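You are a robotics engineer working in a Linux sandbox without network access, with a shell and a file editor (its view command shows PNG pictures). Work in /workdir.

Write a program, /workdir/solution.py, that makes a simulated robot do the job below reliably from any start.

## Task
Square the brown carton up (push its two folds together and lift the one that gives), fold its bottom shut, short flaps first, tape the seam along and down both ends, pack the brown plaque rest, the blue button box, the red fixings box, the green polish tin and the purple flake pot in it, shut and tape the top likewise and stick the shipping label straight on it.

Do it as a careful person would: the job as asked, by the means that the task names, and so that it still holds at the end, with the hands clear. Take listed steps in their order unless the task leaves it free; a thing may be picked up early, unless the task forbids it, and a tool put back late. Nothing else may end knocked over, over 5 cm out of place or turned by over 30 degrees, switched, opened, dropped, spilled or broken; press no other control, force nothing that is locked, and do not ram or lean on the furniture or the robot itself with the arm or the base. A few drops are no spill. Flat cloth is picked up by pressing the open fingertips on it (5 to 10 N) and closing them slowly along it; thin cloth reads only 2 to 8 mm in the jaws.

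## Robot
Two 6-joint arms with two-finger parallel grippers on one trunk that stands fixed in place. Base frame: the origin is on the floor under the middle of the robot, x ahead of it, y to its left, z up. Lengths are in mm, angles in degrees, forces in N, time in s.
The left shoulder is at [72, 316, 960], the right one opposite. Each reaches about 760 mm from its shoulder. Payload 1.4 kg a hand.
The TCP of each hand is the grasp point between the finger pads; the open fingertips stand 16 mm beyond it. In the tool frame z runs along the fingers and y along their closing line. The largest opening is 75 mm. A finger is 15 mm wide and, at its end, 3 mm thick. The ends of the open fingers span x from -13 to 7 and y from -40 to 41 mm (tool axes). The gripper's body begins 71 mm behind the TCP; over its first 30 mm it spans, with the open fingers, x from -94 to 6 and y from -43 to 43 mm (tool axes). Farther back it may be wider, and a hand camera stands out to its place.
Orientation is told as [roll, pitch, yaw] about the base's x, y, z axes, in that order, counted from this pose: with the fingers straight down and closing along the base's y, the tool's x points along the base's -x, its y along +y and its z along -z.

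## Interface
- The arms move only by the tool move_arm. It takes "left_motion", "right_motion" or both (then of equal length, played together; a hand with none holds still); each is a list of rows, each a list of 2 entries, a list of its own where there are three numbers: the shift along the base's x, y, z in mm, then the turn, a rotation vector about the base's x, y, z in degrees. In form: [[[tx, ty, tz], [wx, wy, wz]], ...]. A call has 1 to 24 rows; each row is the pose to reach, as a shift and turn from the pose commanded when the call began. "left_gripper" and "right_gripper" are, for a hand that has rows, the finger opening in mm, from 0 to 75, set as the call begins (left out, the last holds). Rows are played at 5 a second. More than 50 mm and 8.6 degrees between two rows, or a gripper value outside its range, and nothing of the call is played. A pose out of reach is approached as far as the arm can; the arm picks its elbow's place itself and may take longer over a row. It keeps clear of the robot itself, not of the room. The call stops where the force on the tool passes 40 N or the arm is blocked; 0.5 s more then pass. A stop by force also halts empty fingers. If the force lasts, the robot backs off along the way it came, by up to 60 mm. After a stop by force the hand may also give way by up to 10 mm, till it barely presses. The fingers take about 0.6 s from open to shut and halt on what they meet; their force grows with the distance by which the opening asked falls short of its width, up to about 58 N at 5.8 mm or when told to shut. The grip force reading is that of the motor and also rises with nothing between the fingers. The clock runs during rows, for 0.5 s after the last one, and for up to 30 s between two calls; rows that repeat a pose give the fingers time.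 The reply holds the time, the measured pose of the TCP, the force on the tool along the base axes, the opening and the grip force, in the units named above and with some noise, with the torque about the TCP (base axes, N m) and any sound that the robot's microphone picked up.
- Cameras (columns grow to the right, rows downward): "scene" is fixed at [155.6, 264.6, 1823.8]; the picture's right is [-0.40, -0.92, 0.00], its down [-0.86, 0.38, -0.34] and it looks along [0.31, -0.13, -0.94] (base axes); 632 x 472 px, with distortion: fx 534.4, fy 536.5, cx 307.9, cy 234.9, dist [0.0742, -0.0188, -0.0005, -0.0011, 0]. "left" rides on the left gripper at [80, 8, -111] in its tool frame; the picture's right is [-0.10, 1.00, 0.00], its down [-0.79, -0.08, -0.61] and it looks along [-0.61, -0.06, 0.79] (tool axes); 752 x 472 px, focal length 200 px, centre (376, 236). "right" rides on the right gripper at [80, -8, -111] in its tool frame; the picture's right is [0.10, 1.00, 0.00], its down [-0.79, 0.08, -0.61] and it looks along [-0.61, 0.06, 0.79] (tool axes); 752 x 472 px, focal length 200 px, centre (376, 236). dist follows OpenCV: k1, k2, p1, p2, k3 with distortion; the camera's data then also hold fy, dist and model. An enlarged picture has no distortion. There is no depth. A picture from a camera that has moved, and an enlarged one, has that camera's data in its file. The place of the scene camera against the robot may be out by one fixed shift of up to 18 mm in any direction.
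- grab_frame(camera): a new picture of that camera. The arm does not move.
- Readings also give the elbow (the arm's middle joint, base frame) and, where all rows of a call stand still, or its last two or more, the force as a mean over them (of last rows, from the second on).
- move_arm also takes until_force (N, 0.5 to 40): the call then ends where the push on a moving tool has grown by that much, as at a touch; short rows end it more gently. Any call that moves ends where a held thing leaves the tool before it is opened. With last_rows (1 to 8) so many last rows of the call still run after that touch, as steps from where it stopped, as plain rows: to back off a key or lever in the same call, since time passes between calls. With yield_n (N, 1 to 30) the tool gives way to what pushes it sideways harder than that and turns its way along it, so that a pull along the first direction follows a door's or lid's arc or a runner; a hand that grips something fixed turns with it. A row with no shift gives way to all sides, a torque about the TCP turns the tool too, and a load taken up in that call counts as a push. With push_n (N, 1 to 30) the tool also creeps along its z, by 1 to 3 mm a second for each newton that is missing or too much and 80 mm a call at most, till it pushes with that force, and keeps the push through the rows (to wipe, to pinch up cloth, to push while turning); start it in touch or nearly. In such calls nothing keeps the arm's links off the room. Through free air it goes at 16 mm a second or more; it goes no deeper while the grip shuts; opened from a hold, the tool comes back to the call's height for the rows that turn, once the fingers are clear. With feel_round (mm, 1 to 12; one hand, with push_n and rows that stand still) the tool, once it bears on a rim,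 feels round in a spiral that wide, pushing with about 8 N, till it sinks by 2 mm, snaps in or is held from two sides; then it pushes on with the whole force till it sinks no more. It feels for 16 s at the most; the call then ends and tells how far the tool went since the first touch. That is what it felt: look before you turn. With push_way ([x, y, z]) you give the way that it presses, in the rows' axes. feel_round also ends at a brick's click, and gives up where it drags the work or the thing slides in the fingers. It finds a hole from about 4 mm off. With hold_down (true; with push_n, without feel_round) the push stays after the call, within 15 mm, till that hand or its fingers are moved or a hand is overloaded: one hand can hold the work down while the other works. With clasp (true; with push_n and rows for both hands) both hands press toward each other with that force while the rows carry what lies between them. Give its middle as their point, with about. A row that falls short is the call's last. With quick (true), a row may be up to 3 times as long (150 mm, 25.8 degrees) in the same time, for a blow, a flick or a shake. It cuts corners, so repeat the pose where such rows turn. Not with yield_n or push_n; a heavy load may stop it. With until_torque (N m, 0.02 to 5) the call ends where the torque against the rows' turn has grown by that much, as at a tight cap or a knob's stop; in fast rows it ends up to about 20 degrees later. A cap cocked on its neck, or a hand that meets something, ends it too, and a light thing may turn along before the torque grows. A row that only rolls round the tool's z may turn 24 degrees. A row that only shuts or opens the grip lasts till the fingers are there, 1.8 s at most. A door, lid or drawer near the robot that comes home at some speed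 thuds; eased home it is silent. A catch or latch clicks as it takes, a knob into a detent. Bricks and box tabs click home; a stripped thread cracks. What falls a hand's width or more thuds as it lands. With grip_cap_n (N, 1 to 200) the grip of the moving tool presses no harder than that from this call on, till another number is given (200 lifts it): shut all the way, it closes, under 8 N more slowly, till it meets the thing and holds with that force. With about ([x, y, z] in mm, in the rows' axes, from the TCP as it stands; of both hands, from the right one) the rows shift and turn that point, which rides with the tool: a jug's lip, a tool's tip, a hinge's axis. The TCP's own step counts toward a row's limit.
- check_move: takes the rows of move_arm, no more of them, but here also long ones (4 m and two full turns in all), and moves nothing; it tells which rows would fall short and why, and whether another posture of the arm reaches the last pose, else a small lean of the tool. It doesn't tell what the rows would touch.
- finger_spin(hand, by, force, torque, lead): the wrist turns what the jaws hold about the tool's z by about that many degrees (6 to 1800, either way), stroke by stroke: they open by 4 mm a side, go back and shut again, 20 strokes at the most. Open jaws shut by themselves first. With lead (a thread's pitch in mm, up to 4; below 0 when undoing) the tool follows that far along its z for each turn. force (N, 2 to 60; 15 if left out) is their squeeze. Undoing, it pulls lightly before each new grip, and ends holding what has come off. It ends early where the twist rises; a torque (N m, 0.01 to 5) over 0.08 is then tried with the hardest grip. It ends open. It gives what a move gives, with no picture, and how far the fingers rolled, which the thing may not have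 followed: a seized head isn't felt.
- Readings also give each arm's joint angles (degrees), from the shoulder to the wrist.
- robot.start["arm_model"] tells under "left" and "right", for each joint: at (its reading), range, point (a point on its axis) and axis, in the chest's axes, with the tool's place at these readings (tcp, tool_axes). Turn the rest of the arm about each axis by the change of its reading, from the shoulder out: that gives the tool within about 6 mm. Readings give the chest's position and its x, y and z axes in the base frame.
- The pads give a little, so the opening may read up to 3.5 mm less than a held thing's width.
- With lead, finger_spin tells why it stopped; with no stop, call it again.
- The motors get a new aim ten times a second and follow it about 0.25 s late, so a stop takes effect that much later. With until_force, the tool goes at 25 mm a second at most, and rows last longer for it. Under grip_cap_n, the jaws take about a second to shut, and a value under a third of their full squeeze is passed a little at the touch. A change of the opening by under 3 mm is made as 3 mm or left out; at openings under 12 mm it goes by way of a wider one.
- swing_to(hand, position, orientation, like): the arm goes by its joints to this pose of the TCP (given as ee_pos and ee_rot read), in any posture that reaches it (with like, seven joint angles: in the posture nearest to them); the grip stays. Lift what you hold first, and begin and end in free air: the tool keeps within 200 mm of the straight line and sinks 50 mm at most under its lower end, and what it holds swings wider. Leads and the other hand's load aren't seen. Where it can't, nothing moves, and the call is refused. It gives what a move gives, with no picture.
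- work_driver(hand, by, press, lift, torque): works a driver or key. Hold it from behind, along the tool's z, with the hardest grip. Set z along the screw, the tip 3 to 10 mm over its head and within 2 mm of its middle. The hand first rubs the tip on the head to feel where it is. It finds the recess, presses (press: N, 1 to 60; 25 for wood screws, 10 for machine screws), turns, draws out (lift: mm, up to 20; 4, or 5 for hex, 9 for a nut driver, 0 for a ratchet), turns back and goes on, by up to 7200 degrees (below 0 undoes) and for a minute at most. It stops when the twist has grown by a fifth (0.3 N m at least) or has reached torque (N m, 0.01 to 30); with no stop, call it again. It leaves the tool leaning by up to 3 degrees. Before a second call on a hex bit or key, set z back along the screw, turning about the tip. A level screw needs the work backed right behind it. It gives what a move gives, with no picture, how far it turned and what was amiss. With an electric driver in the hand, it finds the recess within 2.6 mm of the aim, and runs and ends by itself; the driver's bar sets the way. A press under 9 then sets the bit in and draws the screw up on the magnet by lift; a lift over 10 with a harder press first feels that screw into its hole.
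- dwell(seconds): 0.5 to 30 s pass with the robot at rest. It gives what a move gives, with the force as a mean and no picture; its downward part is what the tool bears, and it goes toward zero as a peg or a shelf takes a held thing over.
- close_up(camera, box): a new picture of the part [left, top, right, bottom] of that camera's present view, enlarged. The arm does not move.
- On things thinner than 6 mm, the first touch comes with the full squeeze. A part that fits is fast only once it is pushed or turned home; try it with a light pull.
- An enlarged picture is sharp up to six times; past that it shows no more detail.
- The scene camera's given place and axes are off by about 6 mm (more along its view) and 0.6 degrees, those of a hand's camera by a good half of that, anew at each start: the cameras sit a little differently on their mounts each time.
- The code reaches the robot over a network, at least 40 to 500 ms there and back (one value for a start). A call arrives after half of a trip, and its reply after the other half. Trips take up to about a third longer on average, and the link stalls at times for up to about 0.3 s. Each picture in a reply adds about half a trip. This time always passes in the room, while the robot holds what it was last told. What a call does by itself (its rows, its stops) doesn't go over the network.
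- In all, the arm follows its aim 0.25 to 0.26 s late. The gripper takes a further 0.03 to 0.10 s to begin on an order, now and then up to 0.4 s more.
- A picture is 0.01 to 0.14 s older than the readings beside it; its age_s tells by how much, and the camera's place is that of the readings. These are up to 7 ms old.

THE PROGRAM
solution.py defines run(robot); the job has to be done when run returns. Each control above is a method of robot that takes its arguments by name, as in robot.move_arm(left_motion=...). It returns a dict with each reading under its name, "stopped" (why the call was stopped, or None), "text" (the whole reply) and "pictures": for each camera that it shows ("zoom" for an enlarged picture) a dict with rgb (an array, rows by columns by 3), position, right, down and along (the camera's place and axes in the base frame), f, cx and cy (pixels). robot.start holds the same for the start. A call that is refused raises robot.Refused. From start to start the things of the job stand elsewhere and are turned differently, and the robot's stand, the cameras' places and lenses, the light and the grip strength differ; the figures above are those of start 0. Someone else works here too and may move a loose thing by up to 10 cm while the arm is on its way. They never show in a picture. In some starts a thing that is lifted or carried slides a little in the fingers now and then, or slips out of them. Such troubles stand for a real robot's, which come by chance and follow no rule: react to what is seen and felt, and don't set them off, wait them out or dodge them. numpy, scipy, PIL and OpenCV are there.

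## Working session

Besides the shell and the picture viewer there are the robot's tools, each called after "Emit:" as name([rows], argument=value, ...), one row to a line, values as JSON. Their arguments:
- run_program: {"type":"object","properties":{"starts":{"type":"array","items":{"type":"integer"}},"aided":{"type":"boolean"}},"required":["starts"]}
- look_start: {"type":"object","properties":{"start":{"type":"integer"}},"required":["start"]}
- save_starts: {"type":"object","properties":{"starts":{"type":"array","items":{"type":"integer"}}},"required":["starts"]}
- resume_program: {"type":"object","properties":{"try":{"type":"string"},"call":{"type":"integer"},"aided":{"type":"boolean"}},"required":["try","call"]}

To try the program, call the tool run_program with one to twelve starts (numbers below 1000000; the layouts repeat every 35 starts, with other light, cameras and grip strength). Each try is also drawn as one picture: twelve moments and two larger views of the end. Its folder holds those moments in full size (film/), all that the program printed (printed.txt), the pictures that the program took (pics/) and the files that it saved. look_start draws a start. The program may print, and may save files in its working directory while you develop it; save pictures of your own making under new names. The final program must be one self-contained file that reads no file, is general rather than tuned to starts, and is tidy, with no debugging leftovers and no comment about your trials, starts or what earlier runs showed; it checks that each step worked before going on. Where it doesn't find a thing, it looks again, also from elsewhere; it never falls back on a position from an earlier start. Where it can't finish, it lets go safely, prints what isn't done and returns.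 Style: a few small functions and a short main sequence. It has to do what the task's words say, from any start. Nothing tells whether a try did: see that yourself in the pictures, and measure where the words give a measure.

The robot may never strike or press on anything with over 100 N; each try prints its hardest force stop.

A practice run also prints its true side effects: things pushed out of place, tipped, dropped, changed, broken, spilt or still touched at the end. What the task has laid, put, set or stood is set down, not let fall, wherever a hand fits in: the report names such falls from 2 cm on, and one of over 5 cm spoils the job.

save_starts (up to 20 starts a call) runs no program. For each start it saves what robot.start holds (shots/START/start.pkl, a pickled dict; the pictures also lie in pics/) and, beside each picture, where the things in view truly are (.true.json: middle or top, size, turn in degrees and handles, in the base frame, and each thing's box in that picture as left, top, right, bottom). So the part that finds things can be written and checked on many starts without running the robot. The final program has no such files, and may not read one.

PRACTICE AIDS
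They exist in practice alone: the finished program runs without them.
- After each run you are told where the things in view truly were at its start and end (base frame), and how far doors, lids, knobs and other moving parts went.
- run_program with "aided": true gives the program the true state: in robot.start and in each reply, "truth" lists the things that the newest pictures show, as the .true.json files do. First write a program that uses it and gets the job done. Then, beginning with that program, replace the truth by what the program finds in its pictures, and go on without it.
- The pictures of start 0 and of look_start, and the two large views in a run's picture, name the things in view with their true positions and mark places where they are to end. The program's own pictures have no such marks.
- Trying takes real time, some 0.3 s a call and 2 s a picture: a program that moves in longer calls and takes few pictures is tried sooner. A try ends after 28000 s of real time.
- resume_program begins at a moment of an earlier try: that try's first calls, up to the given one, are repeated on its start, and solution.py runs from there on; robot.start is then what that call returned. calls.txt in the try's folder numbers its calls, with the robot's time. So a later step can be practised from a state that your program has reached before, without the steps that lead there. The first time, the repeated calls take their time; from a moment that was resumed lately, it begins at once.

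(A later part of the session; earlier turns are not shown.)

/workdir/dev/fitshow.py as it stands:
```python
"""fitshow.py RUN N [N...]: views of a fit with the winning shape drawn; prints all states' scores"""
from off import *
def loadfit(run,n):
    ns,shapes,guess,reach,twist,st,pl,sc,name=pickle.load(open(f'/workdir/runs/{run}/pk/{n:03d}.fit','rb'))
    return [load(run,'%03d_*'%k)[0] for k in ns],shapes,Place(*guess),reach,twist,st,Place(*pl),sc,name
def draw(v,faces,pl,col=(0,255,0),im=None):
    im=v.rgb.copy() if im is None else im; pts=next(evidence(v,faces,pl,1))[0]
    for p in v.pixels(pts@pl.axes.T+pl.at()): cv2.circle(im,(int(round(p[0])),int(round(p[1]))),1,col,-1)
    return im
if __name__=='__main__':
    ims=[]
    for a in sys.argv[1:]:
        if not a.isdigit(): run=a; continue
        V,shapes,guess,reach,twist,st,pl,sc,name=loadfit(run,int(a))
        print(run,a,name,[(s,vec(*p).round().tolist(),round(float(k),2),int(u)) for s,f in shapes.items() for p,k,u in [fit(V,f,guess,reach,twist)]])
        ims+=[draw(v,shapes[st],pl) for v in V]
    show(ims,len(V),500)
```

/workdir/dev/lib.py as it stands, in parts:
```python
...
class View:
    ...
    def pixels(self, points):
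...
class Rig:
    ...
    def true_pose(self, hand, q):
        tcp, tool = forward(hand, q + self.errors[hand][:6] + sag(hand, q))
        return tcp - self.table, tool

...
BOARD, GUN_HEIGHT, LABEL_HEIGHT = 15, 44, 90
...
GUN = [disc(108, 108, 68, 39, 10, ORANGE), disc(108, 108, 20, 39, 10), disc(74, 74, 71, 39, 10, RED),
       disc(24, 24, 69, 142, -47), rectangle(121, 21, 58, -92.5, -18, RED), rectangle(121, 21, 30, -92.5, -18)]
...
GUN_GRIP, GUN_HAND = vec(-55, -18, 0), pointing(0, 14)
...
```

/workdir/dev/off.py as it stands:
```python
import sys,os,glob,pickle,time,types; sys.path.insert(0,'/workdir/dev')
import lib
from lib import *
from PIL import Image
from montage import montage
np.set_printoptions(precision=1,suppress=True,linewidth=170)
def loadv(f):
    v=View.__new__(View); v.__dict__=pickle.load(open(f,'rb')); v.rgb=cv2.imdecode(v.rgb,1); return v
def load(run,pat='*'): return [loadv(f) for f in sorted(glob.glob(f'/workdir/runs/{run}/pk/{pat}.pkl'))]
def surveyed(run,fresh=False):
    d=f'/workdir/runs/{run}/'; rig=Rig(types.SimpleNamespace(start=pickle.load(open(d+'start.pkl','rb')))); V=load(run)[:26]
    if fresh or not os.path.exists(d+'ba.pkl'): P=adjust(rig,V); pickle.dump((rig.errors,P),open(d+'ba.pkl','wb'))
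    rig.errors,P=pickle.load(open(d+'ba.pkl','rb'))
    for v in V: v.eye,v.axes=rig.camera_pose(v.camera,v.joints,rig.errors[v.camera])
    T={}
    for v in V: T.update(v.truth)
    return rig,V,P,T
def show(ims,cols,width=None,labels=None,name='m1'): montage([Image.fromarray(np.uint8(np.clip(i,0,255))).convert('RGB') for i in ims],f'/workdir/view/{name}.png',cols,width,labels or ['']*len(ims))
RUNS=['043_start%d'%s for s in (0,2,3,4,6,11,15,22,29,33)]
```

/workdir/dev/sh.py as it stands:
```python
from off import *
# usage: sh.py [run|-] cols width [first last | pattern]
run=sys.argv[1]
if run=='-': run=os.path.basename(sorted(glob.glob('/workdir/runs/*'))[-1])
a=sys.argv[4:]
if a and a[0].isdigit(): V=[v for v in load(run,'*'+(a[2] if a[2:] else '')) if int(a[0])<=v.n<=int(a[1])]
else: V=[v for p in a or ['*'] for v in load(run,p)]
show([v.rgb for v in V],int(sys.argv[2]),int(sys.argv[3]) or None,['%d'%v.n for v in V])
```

Emit:
resume_program(try="066_start2", call=130, aided=true)

```text
start 2: the program ran to its end; ended at 301 s after 3 calls; force stops 0; side effects: pk gun is still touched; carton back bottom is still touched; carton front bottom is still touched; picture: runs/067_start2/film.png
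truly, at the start (base frame, mm): brown carton middle [382.0, 37.0, 742.0], turned -107.0 degrees; brown plaque rest middle [500.0, 488.0, 767.0], turned -26.0 degrees; brown carton inside top [339.0, 50.0, 828.0], turned -107.0 degrees; blue button box middle [353.0, 293.0, 769.0], turned -26.0 degrees; red fixings box middle [467.0, 331.0, 770.0], turned -26.0 degrees; green polish tin middle [431.0, 439.0, 766.0], turned -26.0 degrees; purple flake pot middle [374.0, 381.0, 774.0], turned -26.0 degrees; shipping label middle [303.0, -522.0, 830.0], turned -93.0 degrees; brown carton back bottom flap middle [243.0, -98.0, 752.0], turned to 0.0 degrees (shut 90.0, open 0.0); brown carton front bottom flap middle [292.0, 64.0, 742.0], turned to 0.0 degrees (shut 90.0, open 0.0); brown carton left bottom flap middle [306.0, 97.0, 749.0], turned to 0.0 degrees (shut 90.0, open 0.0); brown carton back wall middle [333.0, -125.0, 752.0], turned to 178.0 degrees (shut 90.0, open 0.0); order board middle [433.0, 376.0, 747.0], turned -26.0 degrees; brown carton right bottom flap middle [237.0, -133.0, 745.0], turned to -0.0 degrees (shut 90.0, open 0.0); brown carton left wall middle [392.0, 71.0, 749.0], turned to 2.0 degrees (shut 90.0, open 0.0); brown carton back top flap middle [423.0, -152.0, 752.0], turned to 0.0 degrees (shut 90.0, open 0.0)
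truly, at the end (base frame, mm): brown carton middle [431.0, 47.0, 876.0], turned -169.0 degrees; brown plaque rest middle [500.0, 488.0, 767.0], turned -26.0 degrees; brown carton inside top [447.0, -38.0, 921.0], turned -169.0 degrees; blue button box middle [353.0, 293.0, 769.0], turned -26.0 degrees; red fixings box middle [467.0, 331.0, 770.0], turned -26.0 degrees; green polish tin middle [431.0, 439.0, 766.0], turned -26.0 degrees; purple flake pot middle [374.0, 381.0, 774.0], turned -26.0 degrees; shipping label middle [303.0, -522.0, 830.0], turned -93.0 degrees; brown carton front bottom flap middle [439.0, 5.0, 928.0], turned to 88.4 degrees (shut 90.0, open 0.0); brown carton back bottom flap middle [450.0, -82.0, 927.0], turned to 90.3 degrees (shut 90.0, open 0.0); brown carton right bottom flap middle [367.0, -54.0, 923.0], turned to 90.0 degrees (shut 90.0, open 0.0); red tape gun middle [569.0, -14.0, 1060.0], turned 24.0 degrees; brown carton left bottom flap middle [522.0, -23.0, 923.0], turned to 90.2 degrees (shut 90.0, open 0.0); brown carton back wall middle [458.0, -124.0, 876.0], turned to 91.7 degrees (shut 90.0, open 0.0); brown carton right wall middle [325.0, -61.0, 876.0], turned to 88.3 degrees (shut 90.0, open 0.0); brown carton left wall middle [564.0, -17.0, 876.0], turned to 88.3 degrees (shut 90.0, open 0.0)
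truly, parts that move: brown carton back bottom flap turns from 90 (shut) to 0 (open) degrees: 0 at the start, 0 to 90.3 on the way, 90.3 at the end; brown carton front bottom flap turns from 90 (shut) to 0 (open) degrees: 0 at the start, 0 to 90.3 on the way, 88.4 at the end; brown carton left bottom flap turns from 90 (shut) to 0 (open) degrees: 0 at the start, 0 to 143.6 on the way, 90.2 at the end; brown carton back wall turns from 90 (shut) to 0 (open) degrees: 178 at the start, 45 to 178 on the way, 91.7 at the end; brown carton right bottom flap turns from 90 (shut) to 0 (open) degrees: -0 at the start, -0 to 143.5 on the way, 90 at the end; brown carton left wall turns from 90 (shut) to 0 (open) degrees: 2 at the start, 2 to 135 on the way, 88.3 at the end; brown carton back top flap turns from 90 (shut) to 0 (open) degrees: 0 at the start, -0.5 to 0.8 on the way, 0.5 at the end; brown carton left top flap turns from 90 (shut) to 0 (open) degrees: 0 at the start, 0 to 0 on the way, -0 at the end
```

```bash
cd /workdir/dev; python - <<'E'
from fitshow import *
V=load('067_start2'); d=pickle.load(open('/workdir/runs/066_start2/state_120.pkl','rb'))[0]; rig=Rig.__new__(Rig); rig.__dict__=d
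tcp,tool=rig.true_pose('right',V[0].joints); ims=[]
for v in V[:2]:
    im=v.rgb.copy()
    for c,_ in GUN:
        P=((c-GUN_GRIP-GUN_HEIGHT*Z)@GUN_HAND)@tool.T+tcp; cv2.polylines(im,[np.int32(v.pixels(P))],True,(0,255,0))
    ims.append(im)
show(ims,2,750)
E
cat /tmp/vb.out
```

```text
(no output)
```

View /workdir/view/m1.png

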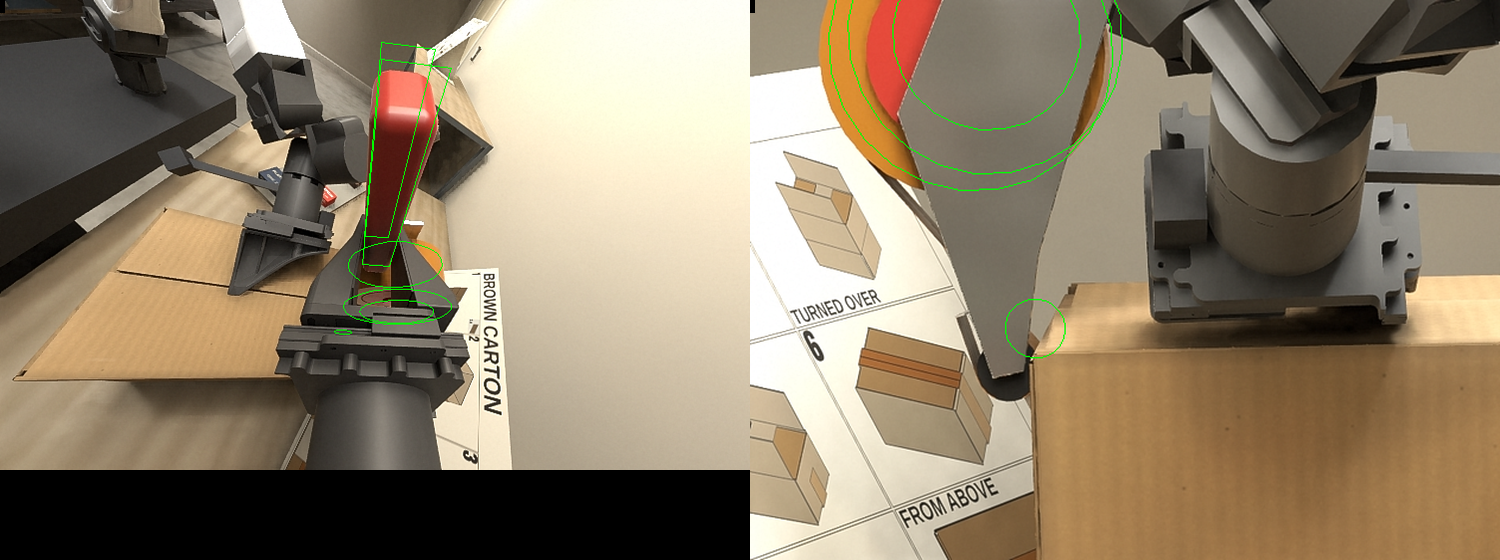

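```bash
cd /workdir; sed -n '/^SEE 58/,/^SEE 66/p;/^SEE 80/,/^SEE 88/p' runs/066_start19/log.txt | grep -v stand_back | cut -c1-150; grep -h -E 'prise' runs/066_start{1,11,14,2}/log.txt | awk 'NR%4==2' | cut -c1-150; cat /tmp/vb.out; cd dev; python sh.py 066_start19 3 560 '056*' '057*' '058*'
```

```text
SEE 58 t109 carton 2 [513.2   7.4   1.5] off [-6.8  6.8  1.5] s0.62 cpu1 yaw -86 tilt 0 
    . 59 t115 prise:836 l [508 142  43] e[-2  1  2] F[1 0 1] w0 r [ 518 -298   41] e[-3  1  1] F[-5 -1  1] w0
    . 60 t119 prise:837 l [497  49  30] e[-13 -81  29] F[ 2  0 -1] w0 r [ 518 -209   15] e[-2 77 -3] F[ 0 -7  0] w0
    . 61 t122 prise:838 l [508 112  11] e[ -2 -16   3] F[ 5  0 -1] w0 r [ 513 -150  145] e[-5  9 -7] F[6 1 1] w0
    . 62 t125 prise:839 l [515 143 108] e[ 5 -1 -3] F[ 0  0 -2] w0 r [ 525 -294  144] e[ 4  2 -4] F[ 2 -1 -2] w0
SEE 66 t128 carton 2 [491.3  75.7   6. ] off [-22.   68.2   4.5] s0.59 cpu8 yaw -82 tilt 0 
SEE 80 t168 carton 2 [523.5   0.7  -1.2] off [ 3.5  0.  -1.2] s0.65 cpu7 yaw -88 tilt 0 
    . 81 t180 prise:836 l [524 135  44] e[-2  2  3] F[-6  0  0] w0 r [ 515 -304   43] e[-2  1  3] F[-6 -1  1] w0
    . 82 t183 prise:837 l [506  39  30] e[-20 -83  29] F[ 6  0 -2] w0 r [ 517 -215   14] e[ 0 77 -4] F[ 3 -7 -1] w0
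    . 83 t187 prise:838 l [524 106  11] e[ -2 -16   3] F[ 6 -1 -1] w0 r [ 516 -156  144] e[-4 10 -8] F[6 1 0] w0
    . 84 t190 prise:839 l [526 135 108] e[ 0 -2 -3] F[ 6 -1  0] w0 r [ 519 -303  144] e[ 1  0 -4] F[ 1  0 -2] w0
SEE 88 t193 carton 2 [520.   71.8   0.3] off [-3.5 71.1  1.5] s0.65 cpu8 yaw -87 tilt 0 
    . 53 t115 prise:837 l [432 134   4] e[ -3 -13   3] F[ 3 28  5] w0 r [ 433 -257   15] e[-3 12 -2] F[  1 -25  -1] w0
    . 60 t102 prise:837 l [504 190   3] e[ -4 -17   2] F[ 7 31 11] w0 r [ 497 -195   17] e[-7 14 -1] F[  0 -27  -1] w0
    . 74 t135 prise:837 l [304 103   6] e[ 0 -9  5] F[-1 25  1] w0 r [ 297 -298   16] e[-1  5 -1] F[  1 -23   0] w0
    . 53 t90 prise:837 l [389 147   3] e[ -3 -11   2] F[ 7 28  7] w0 r [ 373 -249   18] e[0 8 0] F[  1 -25  -1] w0
```

View /workdir/view/m1.png

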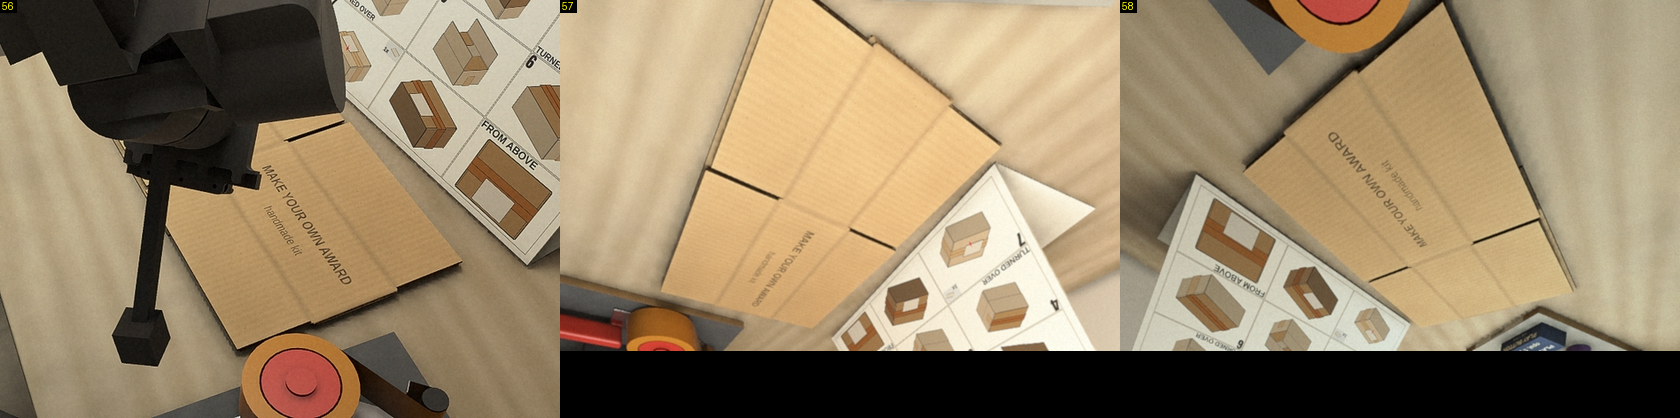

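```bash
cd /workdir/dev; wc -l src/*; ls -la /tmp/vb_*.pkl; cat vb.py
```

```text
  425 src/1_core.py
  140 src/2_calib.py
  196 src/3_vision.py
  341 src/4_steps.py
  177 src/5_pack.py
   27 src/9_main.py
 1306 total
-rw-r--r-- 1 agent agent 125603 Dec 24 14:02 /tmp/vb_base.pkl
-rw-r--r-- 1 agent agent 187756 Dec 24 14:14 /tmp/vb_w.pkl
"""vision benchmark on saved carton fits: vb.py TAG [kinds]; shapes rebuilt from the current lib"""
from fitshow import *
from multiprocessing import Pool
import collections
def cases():
    out=[]
    for f in sorted(glob.glob('/workdir/runs/*/pk/*.fit')):
        run,n=f.split('/')[-3],int(f.split('/')[-1][:3])
        if int(run[:3])<57: continue
        ns,shapes,guess,reach,twist,st,pl,sc,name=pickle.load(open(f,'rb'))
        if name!='carton' or reach>120: continue
        T={}
        for k in ns: T.update(pickle.load(open(glob.glob(f'/workdir/runs/{run}/pk/{k:03d}_*.pkl')[0],'rb'))['truth'])
        W=[T[w] for w in('left wall','right wall') if w in T]
        if not W: continue
        shear=W[0]['now']; up=abs(W[0]['axis'][2])>.99; ly=abs(W[0]['axis'][2])<.03; z=W[0]['centre'][2]-740; K=list(shapes)
        floor=(BOTTOM_UP if z>100 else UPRIGHT)
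        fl=lambda a,b:[x['now'] for m,x in T.items() if m.split()[0] in a and b in m]
        shut=min(fl(('front','back'),'bottom') or [0])>85; end='bottom' if floor==BOTTOM_UP else 'top'
        c=None
        for a,b in (('left wall','right wall'),('carton','back wall')):
            if a in T and b in T: c=(vec(*T[a]['centre'])+T[b]['centre'])/2
        if not(up or ly): continue
        if ly and 'carton' in T and 4<T['carton']['tilt']<176: continue
        if 2 in K and ly: kind,true='shear',(shear,max(K))
        elif K[0] is False:
            if abs(shear-90)>6: continue
            if max(c[:,2].max() for c,_ in shapes[True])>250: kind,true='turn1',bool(up)
            else: kind,true='turn2',('side' if ly else 'bu' if floor==BOTTOM_UP else 'up')
        elif not up: continue
        else:
            s,l=fl(('left','right'),end),fl(('front','back'),end)
            if not s: s=[90]
            if not l: continue
            kind='spread' if min(s)<-20 else 'taped' if min(l)>85 and len(ns)==3 else 'held' if min(l)>80 else 'short' if max(s)>20 else 'open'
            true=(floor,np.mean(s),np.mean(l))
        out.append((run,n,kind,true,c))
    return out
def shapes_for(kind,true):
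    if kind=='shear': return {k:v for k,v in SHEARS.items() if k<=true[1]}
    if kind=='turn1': return {False:SHEARS[90],True:standing(BOTTOM_UP)}
    if kind=='turn2': return {'bu':taped(BOTTOM_UP),'side':lying(standing(UPRIGHT), UPRIGHT + DEPTH / 2),'up':standing(UPRIGHT)}
    f=true[0]
    if kind=='spread': return {0:standing(f),**SPREAD}
    if kind in('short','open'): return {a:standing(f,(a,0)) for a in ((0,50,72,79,85) if kind=='short' else (-38,0,50,85))}
    s={a:standing(f,(90,a)) for a in (0,50,90)}
    return s if kind=='held' else {**s,'taped':taped(f)}
def good(kind,true,k):
    if kind=='shear': return abs(k-true[0])<=9
    if kind[:4]=='turn': return k==true
    return {'spread':lambda:k<0,'short':lambda:k>70,'open':lambda:k==0,'held':lambda:k==90,'taped':lambda:k in(90,'taped')}[kind]()
def one(c):
    run,n,kind,true,ctr=c; V,_,guess,reach,twist,*_=loadfit(run,n)
    return {k:(tuple(p),s,u) for k,f in shapes_for(kind,true).items() for p,s,u in [lib.fit(V,f,guess,reach,twist)]}
def report(C,R):
    by=collections.defaultdict(list)
    for (run,n,kind,true,ctr),r in zip(C,R):
        G=[(s,k) for k,(p,s) in r.items() if good(kind,true,k)]
        if not G: continue
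        g=max(G,key=lambda x:x[0]); b=max([(s,k) for k,(p,s) in r.items() if not good(kind,true,k)] or [(0,None)],key=lambda x:x[0])
        by[kind+('%d'%true[1] if kind=='shear' else '')].append((g[0]-b[0],g[0],run[1:3]+'_'+run[9:],n,g[1],b[1]))
    for k,L in by.items():
        L.sort(key=lambda x:x[0]); print('%-9s n%3d score min %.2f med %.2f | margin med %.2f worst:'%(k,len(L),min(x[1] for x in L),np.median([x[1] for x in L]),np.median([x[0] for x in L])),' '.join('%.2f(%s:%d %s<%s)'%(x[0],*x[2:]) for x in L[:2]))
def main(kinds,every=1):
    f='/tmp/cases.pkl'
    if not os.path.exists(f): pickle.dump(cases(),open(f,'wb'))
    C=pickle.load(open(f,'rb')); C=[c for i,c in enumerate(C) if (not kinds or c[2] in kinds) and (c[2]!='shear' or c[3][1]>2 or i%5==0) and (c[2][:4] in('shea','turn','held') or i%3==0)][::every]
    cv2.setNumThreads(1); R=Pool(2).map(one,C,1); return C,R
if __name__=='__main__': pickle.dump(main(sys.argv[2:]),open('/tmp/vb_%s.pkl'%sys.argv[1],'wb'))
```

```bash
cd /workdir/dev; cat src/1_core.py
```

```text
"""Erects, tapes, packs and labels a carton with two light arms.

Units are mm, degrees and N. Places are in the base frame, with heights counted from the table top.
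"""
from collections import namedtuple
from contextlib import contextmanager, suppress
from functools import cached_property

import cv2
import numpy as np
from scipy.optimize import least_squares
from scipy.sparse import coo_matrix
from scipy.sparse.csgraph import connected_components
from scipy.spatial.transform import Rotation

X, Y, Z = np.eye(3)
ZERO = np.zeros(3)
SIDE = {"left": 1, "right": -1}
DOWN = np.diag([-1.0, 1.0, -1.0])
TIP, TIP_EDGE = 16 * Z, 16 * Z + 7 * X
MOST_ROWS = 24


class Failed(Exception):
    """A step did not work."""


class Stopped(Failed):
    """An arm ran into something."""


# ---------------------------------------------------------------- geometry

def vec(*values):
    return np.array(values, float)


def unit(v):
    return v / np.linalg.norm(v, axis=-1, keepdims=True)


def cos(angle):
    return np.cos(np.radians(angle))


def sin(angle):
    return np.sin(np.radians(angle))


def turn(rotation_vector):
    return Rotation.from_rotvec(rotation_vector, degrees=True).as_matrix()


def turn_of(matrix):
    return Rotation.from_matrix(matrix).as_rotvec(degrees=True)


def wrap(angle, period=360):
    return (angle + period / 2) % period - period / 2


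class Place(namedtuple("Place", "x y yaw")):
    """Where a thing stands on the table."""

    @property
    def axes(self):
        return turn(self.yaw * Z)

    def at(self, x=0, y=0, z=0):
        return vec(self.x, self.y, 0) + self.axes @ vec(x, y, z)

    def moved(self, x=0, y=0, yaw=0):
        return Place(*self.at(x, y)[:2], self.yaw + yaw)

    def aim(self, point, axes, force=ZERO, at=TIP):
        return Aim(self.at(*point), self.axes @ axes, self.axes @ force, at)

    def near(self, other, distance, angle=180):
        return np.linalg.norm(self.at() - other.at()) <= distance and abs(wrap(self.yaw - other.yaw)) <= angle


# ---------------------------------------------------------------- arm model

WRIST_TO_TCP = vec(44, 0, 166.3)
SHOULDER, UPPER_ARM, FOREARM, WRIST, ELBOW_BEND = 20, 264, 252.25, 74, 13.765
JOINT_LOW, JOINT_HIGH = vec(-146, -86, 25, -86, 5, -116), vec(171, 116, 173, 86, 175, 116)
JOINT_ROOM = vec(2, 2, 19, 3, 4, 3), vec(2, 2, 2, 3, 4, 3)
JOINT_STIFFNESS = vec(110, 110, 110, 17, 17, 14) * np.radians(1000)


class Aim(namedtuple("Aim", "point axes force at", defaults=(ZERO, TIP))):
    """The tool's point `at` is to be at `point` and to push there with `force`."""

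    def shifted(self, shift):
        return self._replace(point=self.point + shift)


Load = namedtuple("Load", "taken_at width weight middle")


def pointing(yaw=0, tilt=0, lean=0):
    """Tool axes: the fingers tilt from straight down toward `yaw`, and lean to the left of that."""
    return turn(yaw * Z) @ turn(lean * X) @ turn(-tilt * Y) @ DOWN


def chain(hand, q):
    """TCP, tool axes, and a point and the direction of each joint's axis."""
    s = SIDE[hand]
    out = vec(cos(q[0]), -s * sin(q[0]), 0)
    across = vec(-out[1], out[0], 0)
    pitch = q[1] + q[2] + q[3]
    links = [vec(60, 300 * s, 960), SHOULDER * out]
    for length, angle in ((UPPER_ARM, q[1]), (FOREARM, q[1] + q[2] - ELBOW_BEND), (WRIST, pitch), (0, 0)):
        links.append(length * (out * sin(angle) + Z * cos(angle)))
    points = np.cumsum(links, axis=0)
    normal, ahead = out * cos(pitch) - Z * sin(pitch), out * sin(pitch) + Z * cos(pitch)
    z = ahead * sin(q[4]) - s * across * cos(q[4])
    y = across * sin(q[4]) + s * ahead * cos(q[4])
    c, r = cos(q[5]), -s * sin(q[5])
    tool = np.column_stack([c * normal + r * y, c * y - r * normal, z])
    return points[-1] + tool @ WRIST_TO_TCP, tool, points, np.array([-s * Z, across, across, across, -s * normal, -s * z])


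def forward(hand, q):
    return chain(hand, q)[:2]


def inverse(hand, tcp, tool):
    s = SIDE[hand]
    wrist = tcp - tool @ WRIST_TO_TCP - vec(60, 300 * s, 960)
    azimuth = np.degrees(np.arctan2(wrist[1], wrist[0]))
    pitch, lean, roll = Rotation.from_matrix(turn(-azimuth * Z) @ tool).as_euler("YXZ", degrees=True)
    pitch = wrap(pitch - 150) + 150
    out, up = np.hypot(*wrist[:2]) - SHOULDER - WRIST * sin(pitch), wrist[2] - WRIST * cos(pitch)
    elbow = (out ** 2 + up ** 2 - UPPER_ARM ** 2 - FOREARM ** 2) / (2 * UPPER_ARM * FOREARM)
    elbow = np.degrees(np.arccos(np.clip(elbow, -1, 1)))
    lift = np.degrees(np.arctan2(out, up) - np.arctan2(FOREARM * sin(elbow), UPPER_ARM + FOREARM * cos(elbow)))
    elbow += ELBOW_BEND
    return vec(-s * azimuth, lift, elbow, pitch - lift - elbow, 90 - s * lean, -s * roll)


def torques(hand, q, force, at):
    tcp, tool, points, directions = chain(hand, q)
    return (np.cross(tcp + tool @ at - points, force) * directions).sum(1)


def sag(hand, q):
    """Play and bending of the joints under the hand's weight."""
    lever = torques(hand, q, -Z, vec(-44, 0, -130))
    return vec(0, 0, 0, .2, .3, 0) * np.tanh(lever / 15) + vec(0, .3, .2, 0, 0, 0) * lever / 300


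# ---------------------------------------------------------------- cameras

class View:
    """A picture with its camera's data."""
    joints, opening = None, 0

    def __init__(self, camera, picture):
        self.camera, self.rgb = camera, np.asarray(picture["rgb"], np.uint8)
        self.focal = vec(picture["f"], picture.get("fy", picture["f"]))
        self.centre = vec(picture["cx"], picture["cy"]) - .5
        self.lens = vec(*picture.get("dist", [0] * 5))
        self.size = vec(*self.rgb.shape[1::-1])
        self.eye = vec(*picture["position"])
        self.axes = Rotation.from_matrix(np.column_stack([picture[k] for k in ("right", "down", "along")])).as_matrix()

    def pixels(self, points):
        d = (points - self.eye) @ self.axes
        depth = np.maximum(d[..., 2], 1e-3)
        x, y = d[..., 0] / depth, d[..., 1] / depth
        if self.lens.any():
            k1, k2, p1, p2, k3 = self.lens
            r = np.minimum(x * x + y * y, 1.5)
            gain = 1 + r * (k1 + r * (k2 + r * k3))
            x, y = x * gain + 2 * p1 * x * y + p2 * (r + 2 * x * x), y * gain + 2 * p2 * x * y + p1 * (r + 2 * y * y)
        return np.clip(np.stack([x, y], -1) * self.focal + self.centre, -1e4, 1e4).astype(np.float32)

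    @cached_property
    def edges(self):
        """Direction (as a doubled angle) and local distinctness of edges."""
        tones = blurred(np.sqrt(np.float32(self.rgb)), 1)
        down, right = np.gradient(tones - .6 * tones.mean(2, keepdims=True), axis=(0, 1))
        energy = (right ** 2 + down ** 2).sum(2)
        field = np.dstack([(right ** 2 - down ** 2).sum(2), 2 * (right * down).sum(2)])
        return field / (blurred(energy, 3) + 4 * np.median(energy) + 1e-4)[..., None]

    def shows(self, pixels):
        """Which pixels lie in the picture and are not hidden by the camera's own hand."""
        u, v = pixels[..., 0], pixels[..., 1]
        shown = (u >= 1) & (v >= 1) & (u <= self.size[0] - 2) & (v <= self.size[1] - 2)
        if self.camera in SIDE:
            x, y = (u - self.centre[0]) / self.focal[0], (v - self.centre[1]) / self.focal[1]
            shown &= (y < -.15) | (abs(x) > .17 + self.opening / 290 + .7 * y)
        return shown


def blurred(image, sigma):
    return cv2.GaussianBlur(image, (0, 0), max(sigma, .7))


def sample(image, pixels):
    return cv2.remap(image, pixels, None, cv2.INTER_LINEAR, borderMode=cv2.BORDER_REPLICATE)


# ---------------------------------------------------------------- the robot, with its errors taken out

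class Rig:
    def __init__(self, robot):
        self.robot, self.reply, self.heard = robot, robot.start, ""
        self.table = 740 * Z
        self.errors = {"left": np.zeros(12), "right": np.zeros(12), "scene": np.zeros(6)}
        self.load = {}
        self.wide = {camera: View(camera, picture) for camera, picture in robot.start["pictures"].items()}
        self.mount = {}
        for hand in SIDE:
            tcp, tool = self.read_pose(hand)
            self.mount[hand] = tool.T @ (self.wide[hand].eye - tcp), tool.T @ self.wide[hand].axes
        self.joints, self.sent, self.aim, self.adrift = {}, {}, {}, set()
        self.take_over(SIDE)

    def call(self, control, **arguments):
        try:
            reply = getattr(self.robot, control)(**arguments)
        except self.robot.Refused as refusal:
            raise Stopped(f"{control} was refused: {refusal}")
        if "left_ee_pos" in reply:
            self.reply = reply
        self.heard += " ".join(line for line in reply.get("text", "").split("\n") if "heard" in line)
        return reply

    def read_pose(self, hand):
        tool = Rotation.from_euler("xyz", self.reply[hand + "_ee_rot"], degrees=True).as_matrix() @ DOWN
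        return vec(*self.reply[hand + "_ee_pos"]), tool

    def read_joints(self, hand):
        return np.delete(self.reply[hand + "_joint angles"], 2)

    def width(self, hand):
        return self.reply[hand + "_width"]

    def holds(self, hand):
        return hand in self.load and abs(self.width(hand) - self.load[hand].width) < 7

    def true_pose(self, hand, q):
        tcp, tool = forward(hand, q + self.errors[hand][:6] + sag(hand, q))
        return tcp - self.table, tool

    def where(self, hand, at=TIP):
        tcp, tool = self.true_pose(hand, self.read_joints(hand))
        return tcp + tool @ at

    def posture(self, hand, q):
        tcp, tool = self.true_pose(hand, q)
        return Aim(tcp + tool @ TIP, tool)

    def take_over(self, hands):
        """Goes on from where the arms are."""
        for hand in hands:
            self.joints[hand], self.sent[hand] = self.read_joints(hand), self.read_pose(hand)
            self.aim[hand] = self.posture(hand, self.joints[hand])
            self.adrift.add(hand)

    def room(self, hand, aim):
        """How far the joints stay from their limits at this aim."""
        q = inverse(hand, aim.point + self.table - aim.axes @ aim.at, aim.axes) - self.errors[hand][:6]
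        return min((q - JOINT_LOW - JOINT_ROOM[0]).min(), (JOINT_HIGH - JOINT_ROOM[1] - q).min())

    def solve(self, hand, aim):
        """The joint command for an aim. Out of reach, the tool leans and the point is kept."""
        point, offset = aim.point + self.table, self.errors[hand][:6]
        low, high = JOINT_LOW + JOINT_ROOM[0] + offset, JOINT_HIGH - JOINT_ROOM[1] + offset

        def miss(q):
            tcp, tool = forward(hand, q)
            return np.r_[tcp + tool @ aim.at - point, .3 * turn_of(tool @ aim.axes.T)]

        q = inverse(hand, point - aim.axes @ aim.at, aim.axes)
        if (q < low).any() or (q > high).any():
            q = least_squares(miss, np.clip(q, low + 1, high - 1), bounds=(low, high), ftol=1e-4).x
        torque = torques(hand, q, aim.force, aim.at)
        if self.holds(hand):
            torque += torques(hand, q, self.load[hand].weight * Z, self.load[hand].middle)
        return np.clip(q - offset - sag(hand, q) + torque / JOINT_STIFFNESS, JOINT_LOW, JOINT_HIGH)

    def play(self, paths, grip=None, rest=0, **options):
        """Runs through lists of joint commands, of one length for both hands."""
        rows = {hand: [] for hand in paths}
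        for goals in zip(*paths.values()):
            count = 1
            while True:
                leg = {hand: [forward(hand, q) for q in np.linspace(self.joints[hand], goal, count + 1)]
                       for hand, goal in zip(paths, goals)}
                longest = max(stride(a, b, 44, 8) for poses in leg.values() for a, b in zip(poses, poses[1:]))
                if longest <= 1:
                    break
                count = int(np.ceil(count * longest))
            for hand, goal in zip(paths, goals):
                rows[hand] += leg[hand][1:]
                self.joints[hand] = goal
        rows = {hand: poses + poses[-1:] * rest for hand, poses in rows.items()}
        for first in range(0, max(map(len, rows.values())), MOST_ROWS):
            arguments = dict(options)
            for hand in rows:
                (tcp, tool), part = self.sent[hand], rows[hand][first:first + MOST_ROWS]
                arguments[hand + "_motion"] = [[(p - tcp).tolist(), turn_of(r @ tool.T).tolist()] for p, r in part]
                if grip is not None and first == 0:
                    arguments[hand + "_gripper"] = float(grip)
                self.sent[hand] = part[-1]
            self.check(rows, self.call("move_arm", **arguments))

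    def check(self, hands, reply):
        if reply["stopped"] or "out of reach" in reply["text"]:
            self.take_over(hands)
            raise Stopped(reply["stopped"] or "a pose is out of reach")

    def move(self, left=(), right=(), step=40, **options):
        """Moves along straight lines through each hand's aims, by at most `step` a row."""
        ways = {hand: way for hand, way in zip(SIDE, (left, right)) if way}
        paths = {hand: [] for hand in ways}
        for i in range(max(map(len, ways.values()))):
            legs = {}
            for hand, way in ways.items():
                old, new = self.aim[hand], way[min(i, len(way) - 1)]
                legs[hand] = old.shifted(old.axes @ (new.at - old.at)), new
                self.aim[hand] = new
            count = max(1, int(np.ceil(max(stride(*leg, step, 7) for leg in legs.values()))))
            for hand, leg in legs.items():
                paths[hand] += [self.solve(hand, between(*leg, (k + 1) / count)) for k in range(count)]
        self.play(paths, **options)

    def both(self, aim, stages, **options):
        """Moves both hands through aim(hand, *stage)."""
        self.move(*([aim(hand, *stage) for stage in stages] for hand in SIDE), **options)

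    def swing(self, grip=None, rest=0, **aims):
        """Goes through free air by the joints."""
        self.aim.update(aims)
        self.play({hand: [self.solve(hand, aim)] for hand, aim in aims.items()}, grip, rest)
        for hand in sorted(self.adrift.intersection(aims)):
            self.settle(hand)

    def grip(self, hand, opening, force=200):
        self.load.pop(hand, None)
        self.move(**{hand: [self.aim[hand]]}, grip=min(opening, 75), grip_cap_n=force, rest=4)

    def take(self, hand, width, force=200, weight=0, middle=ZERO):
        """Shuts the fingers and tells whether they hold a thing of this width."""
        self.grip(hand, 0, force)
        self.load[hand] = Load(self.aim[hand], width, weight, middle)
        return self.holds(hand)

    def put_back(self, hand):
        """Sets down what the hand holds where it was taken."""
        if self.holds(hand):
            aim, width = self.load[hand][:2]
            self.swing(**{hand: aim.shifted(200 * Z)})
            self.move(**{hand: [aim.shifted(25 * Z)]})
            self.move(**{hand: [aim.shifted(2 * Z)]}, step=8)
            del self.load[hand]
            self.move(**{hand: [aim]}, rest=1)
            self.grip(hand, width + 33)
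            self.move(**{hand: [aim.shifted(170 * Z)]})

    def wait(self, seconds):
        self.call("dwell", seconds=seconds)

    def shifted(self, hand, *shifts):
        return [self.aim[hand].shifted(shift)._replace(force=ZERO) for shift in shifts]

    def settle(self, hand):
        """After a stop, makes the commanded pose known again by an absolute move on the spot."""
        self.adrift.remove(hand)
        tcp, tool = self.sent[hand] = forward(hand, self.joints[hand])
        angles = Rotation.from_matrix(tool @ DOWN).as_euler("xyz", degrees=True)
        self.check([hand], self.call("swing_to", hand=hand, position=tcp.tolist(), orientation=angles.tolist(),
                                     like=np.insert(self.joints[hand], 2, 0).tolist()))

    @contextmanager
    def backing_off(self):
        """Where an arm is stopped, both hands draw back, so that the step can be tried again."""
        try:
            yield
        except Stopped as stop:
            print(f"Backing off: {stop}")
            self.draw_back()

    def draw_back(self):
        for hand in SIDE:
            back, up = -50 * self.aim[hand].axes[:, 2], max(200 - self.aim[hand].point[2], 100 * self.holds(hand))
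            self.move(**{hand: self.shifted(hand, back, back + up * Z)})

    def camera_pose(self, camera, q, errors):
        if camera == "scene":
            return self.wide[camera].eye + errors[:3] - self.table, turn(errors[3:]) @ self.wide[camera].axes
        tcp, tool = forward(camera, q + errors[:6] + sag(camera, q))
        eye, frame = self.mount[camera]
        return tcp + tool @ (eye + errors[6:9]) - self.table, tool @ turn(errors[9:]) @ frame

    def look(self, camera, points=None):
        """A new picture, enlarged to the part that holds these points."""
        q = self.read_joints(camera) if camera in SIDE else None
        eye, frame = self.camera_pose(camera, q, self.errors[camera])
        if points is None:
            view = View(camera, self.call("grab_frame", camera=camera)["pictures"][camera])
        else:
            wide, d = self.wide[camera], (points - eye) @ frame
            pixels = np.clip(d[:, :2] / np.maximum(d[:, 2:], 1) * wide.focal + wide.centre, 0, wide.size)
            half = wide.size * np.clip((np.ptp(pixels, axis=0) / wide.size).max(), 1 / 6, .98) / 2
            middle = np.clip((pixels.min(0) + pixels.max(0)) / 2, half, wide.size - half)
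            box = np.r_[middle - half, middle + half].astype(int).tolist()
            view = View(camera, self.call("close_up", camera=camera, box=box)["pictures"]["zoom"])
        view.eye, view.axes, view.joints, view.opening = eye, frame, q, self.reply.get(camera + "_width", 0)
        return view


def stride(a, b, distance, angle):
    return max(np.linalg.norm(b[0] - a[0]) / distance, np.linalg.norm(turn_of(b[1] @ a[1].T)) / angle)


def between(a, b, share):
    return Aim(a.point + share * (b.point - a.point), turn(share * turn_of(b.axes @ a.axes.T)) @ a.axes,
               a.force + share * (b.force - a.force), b.at)
```

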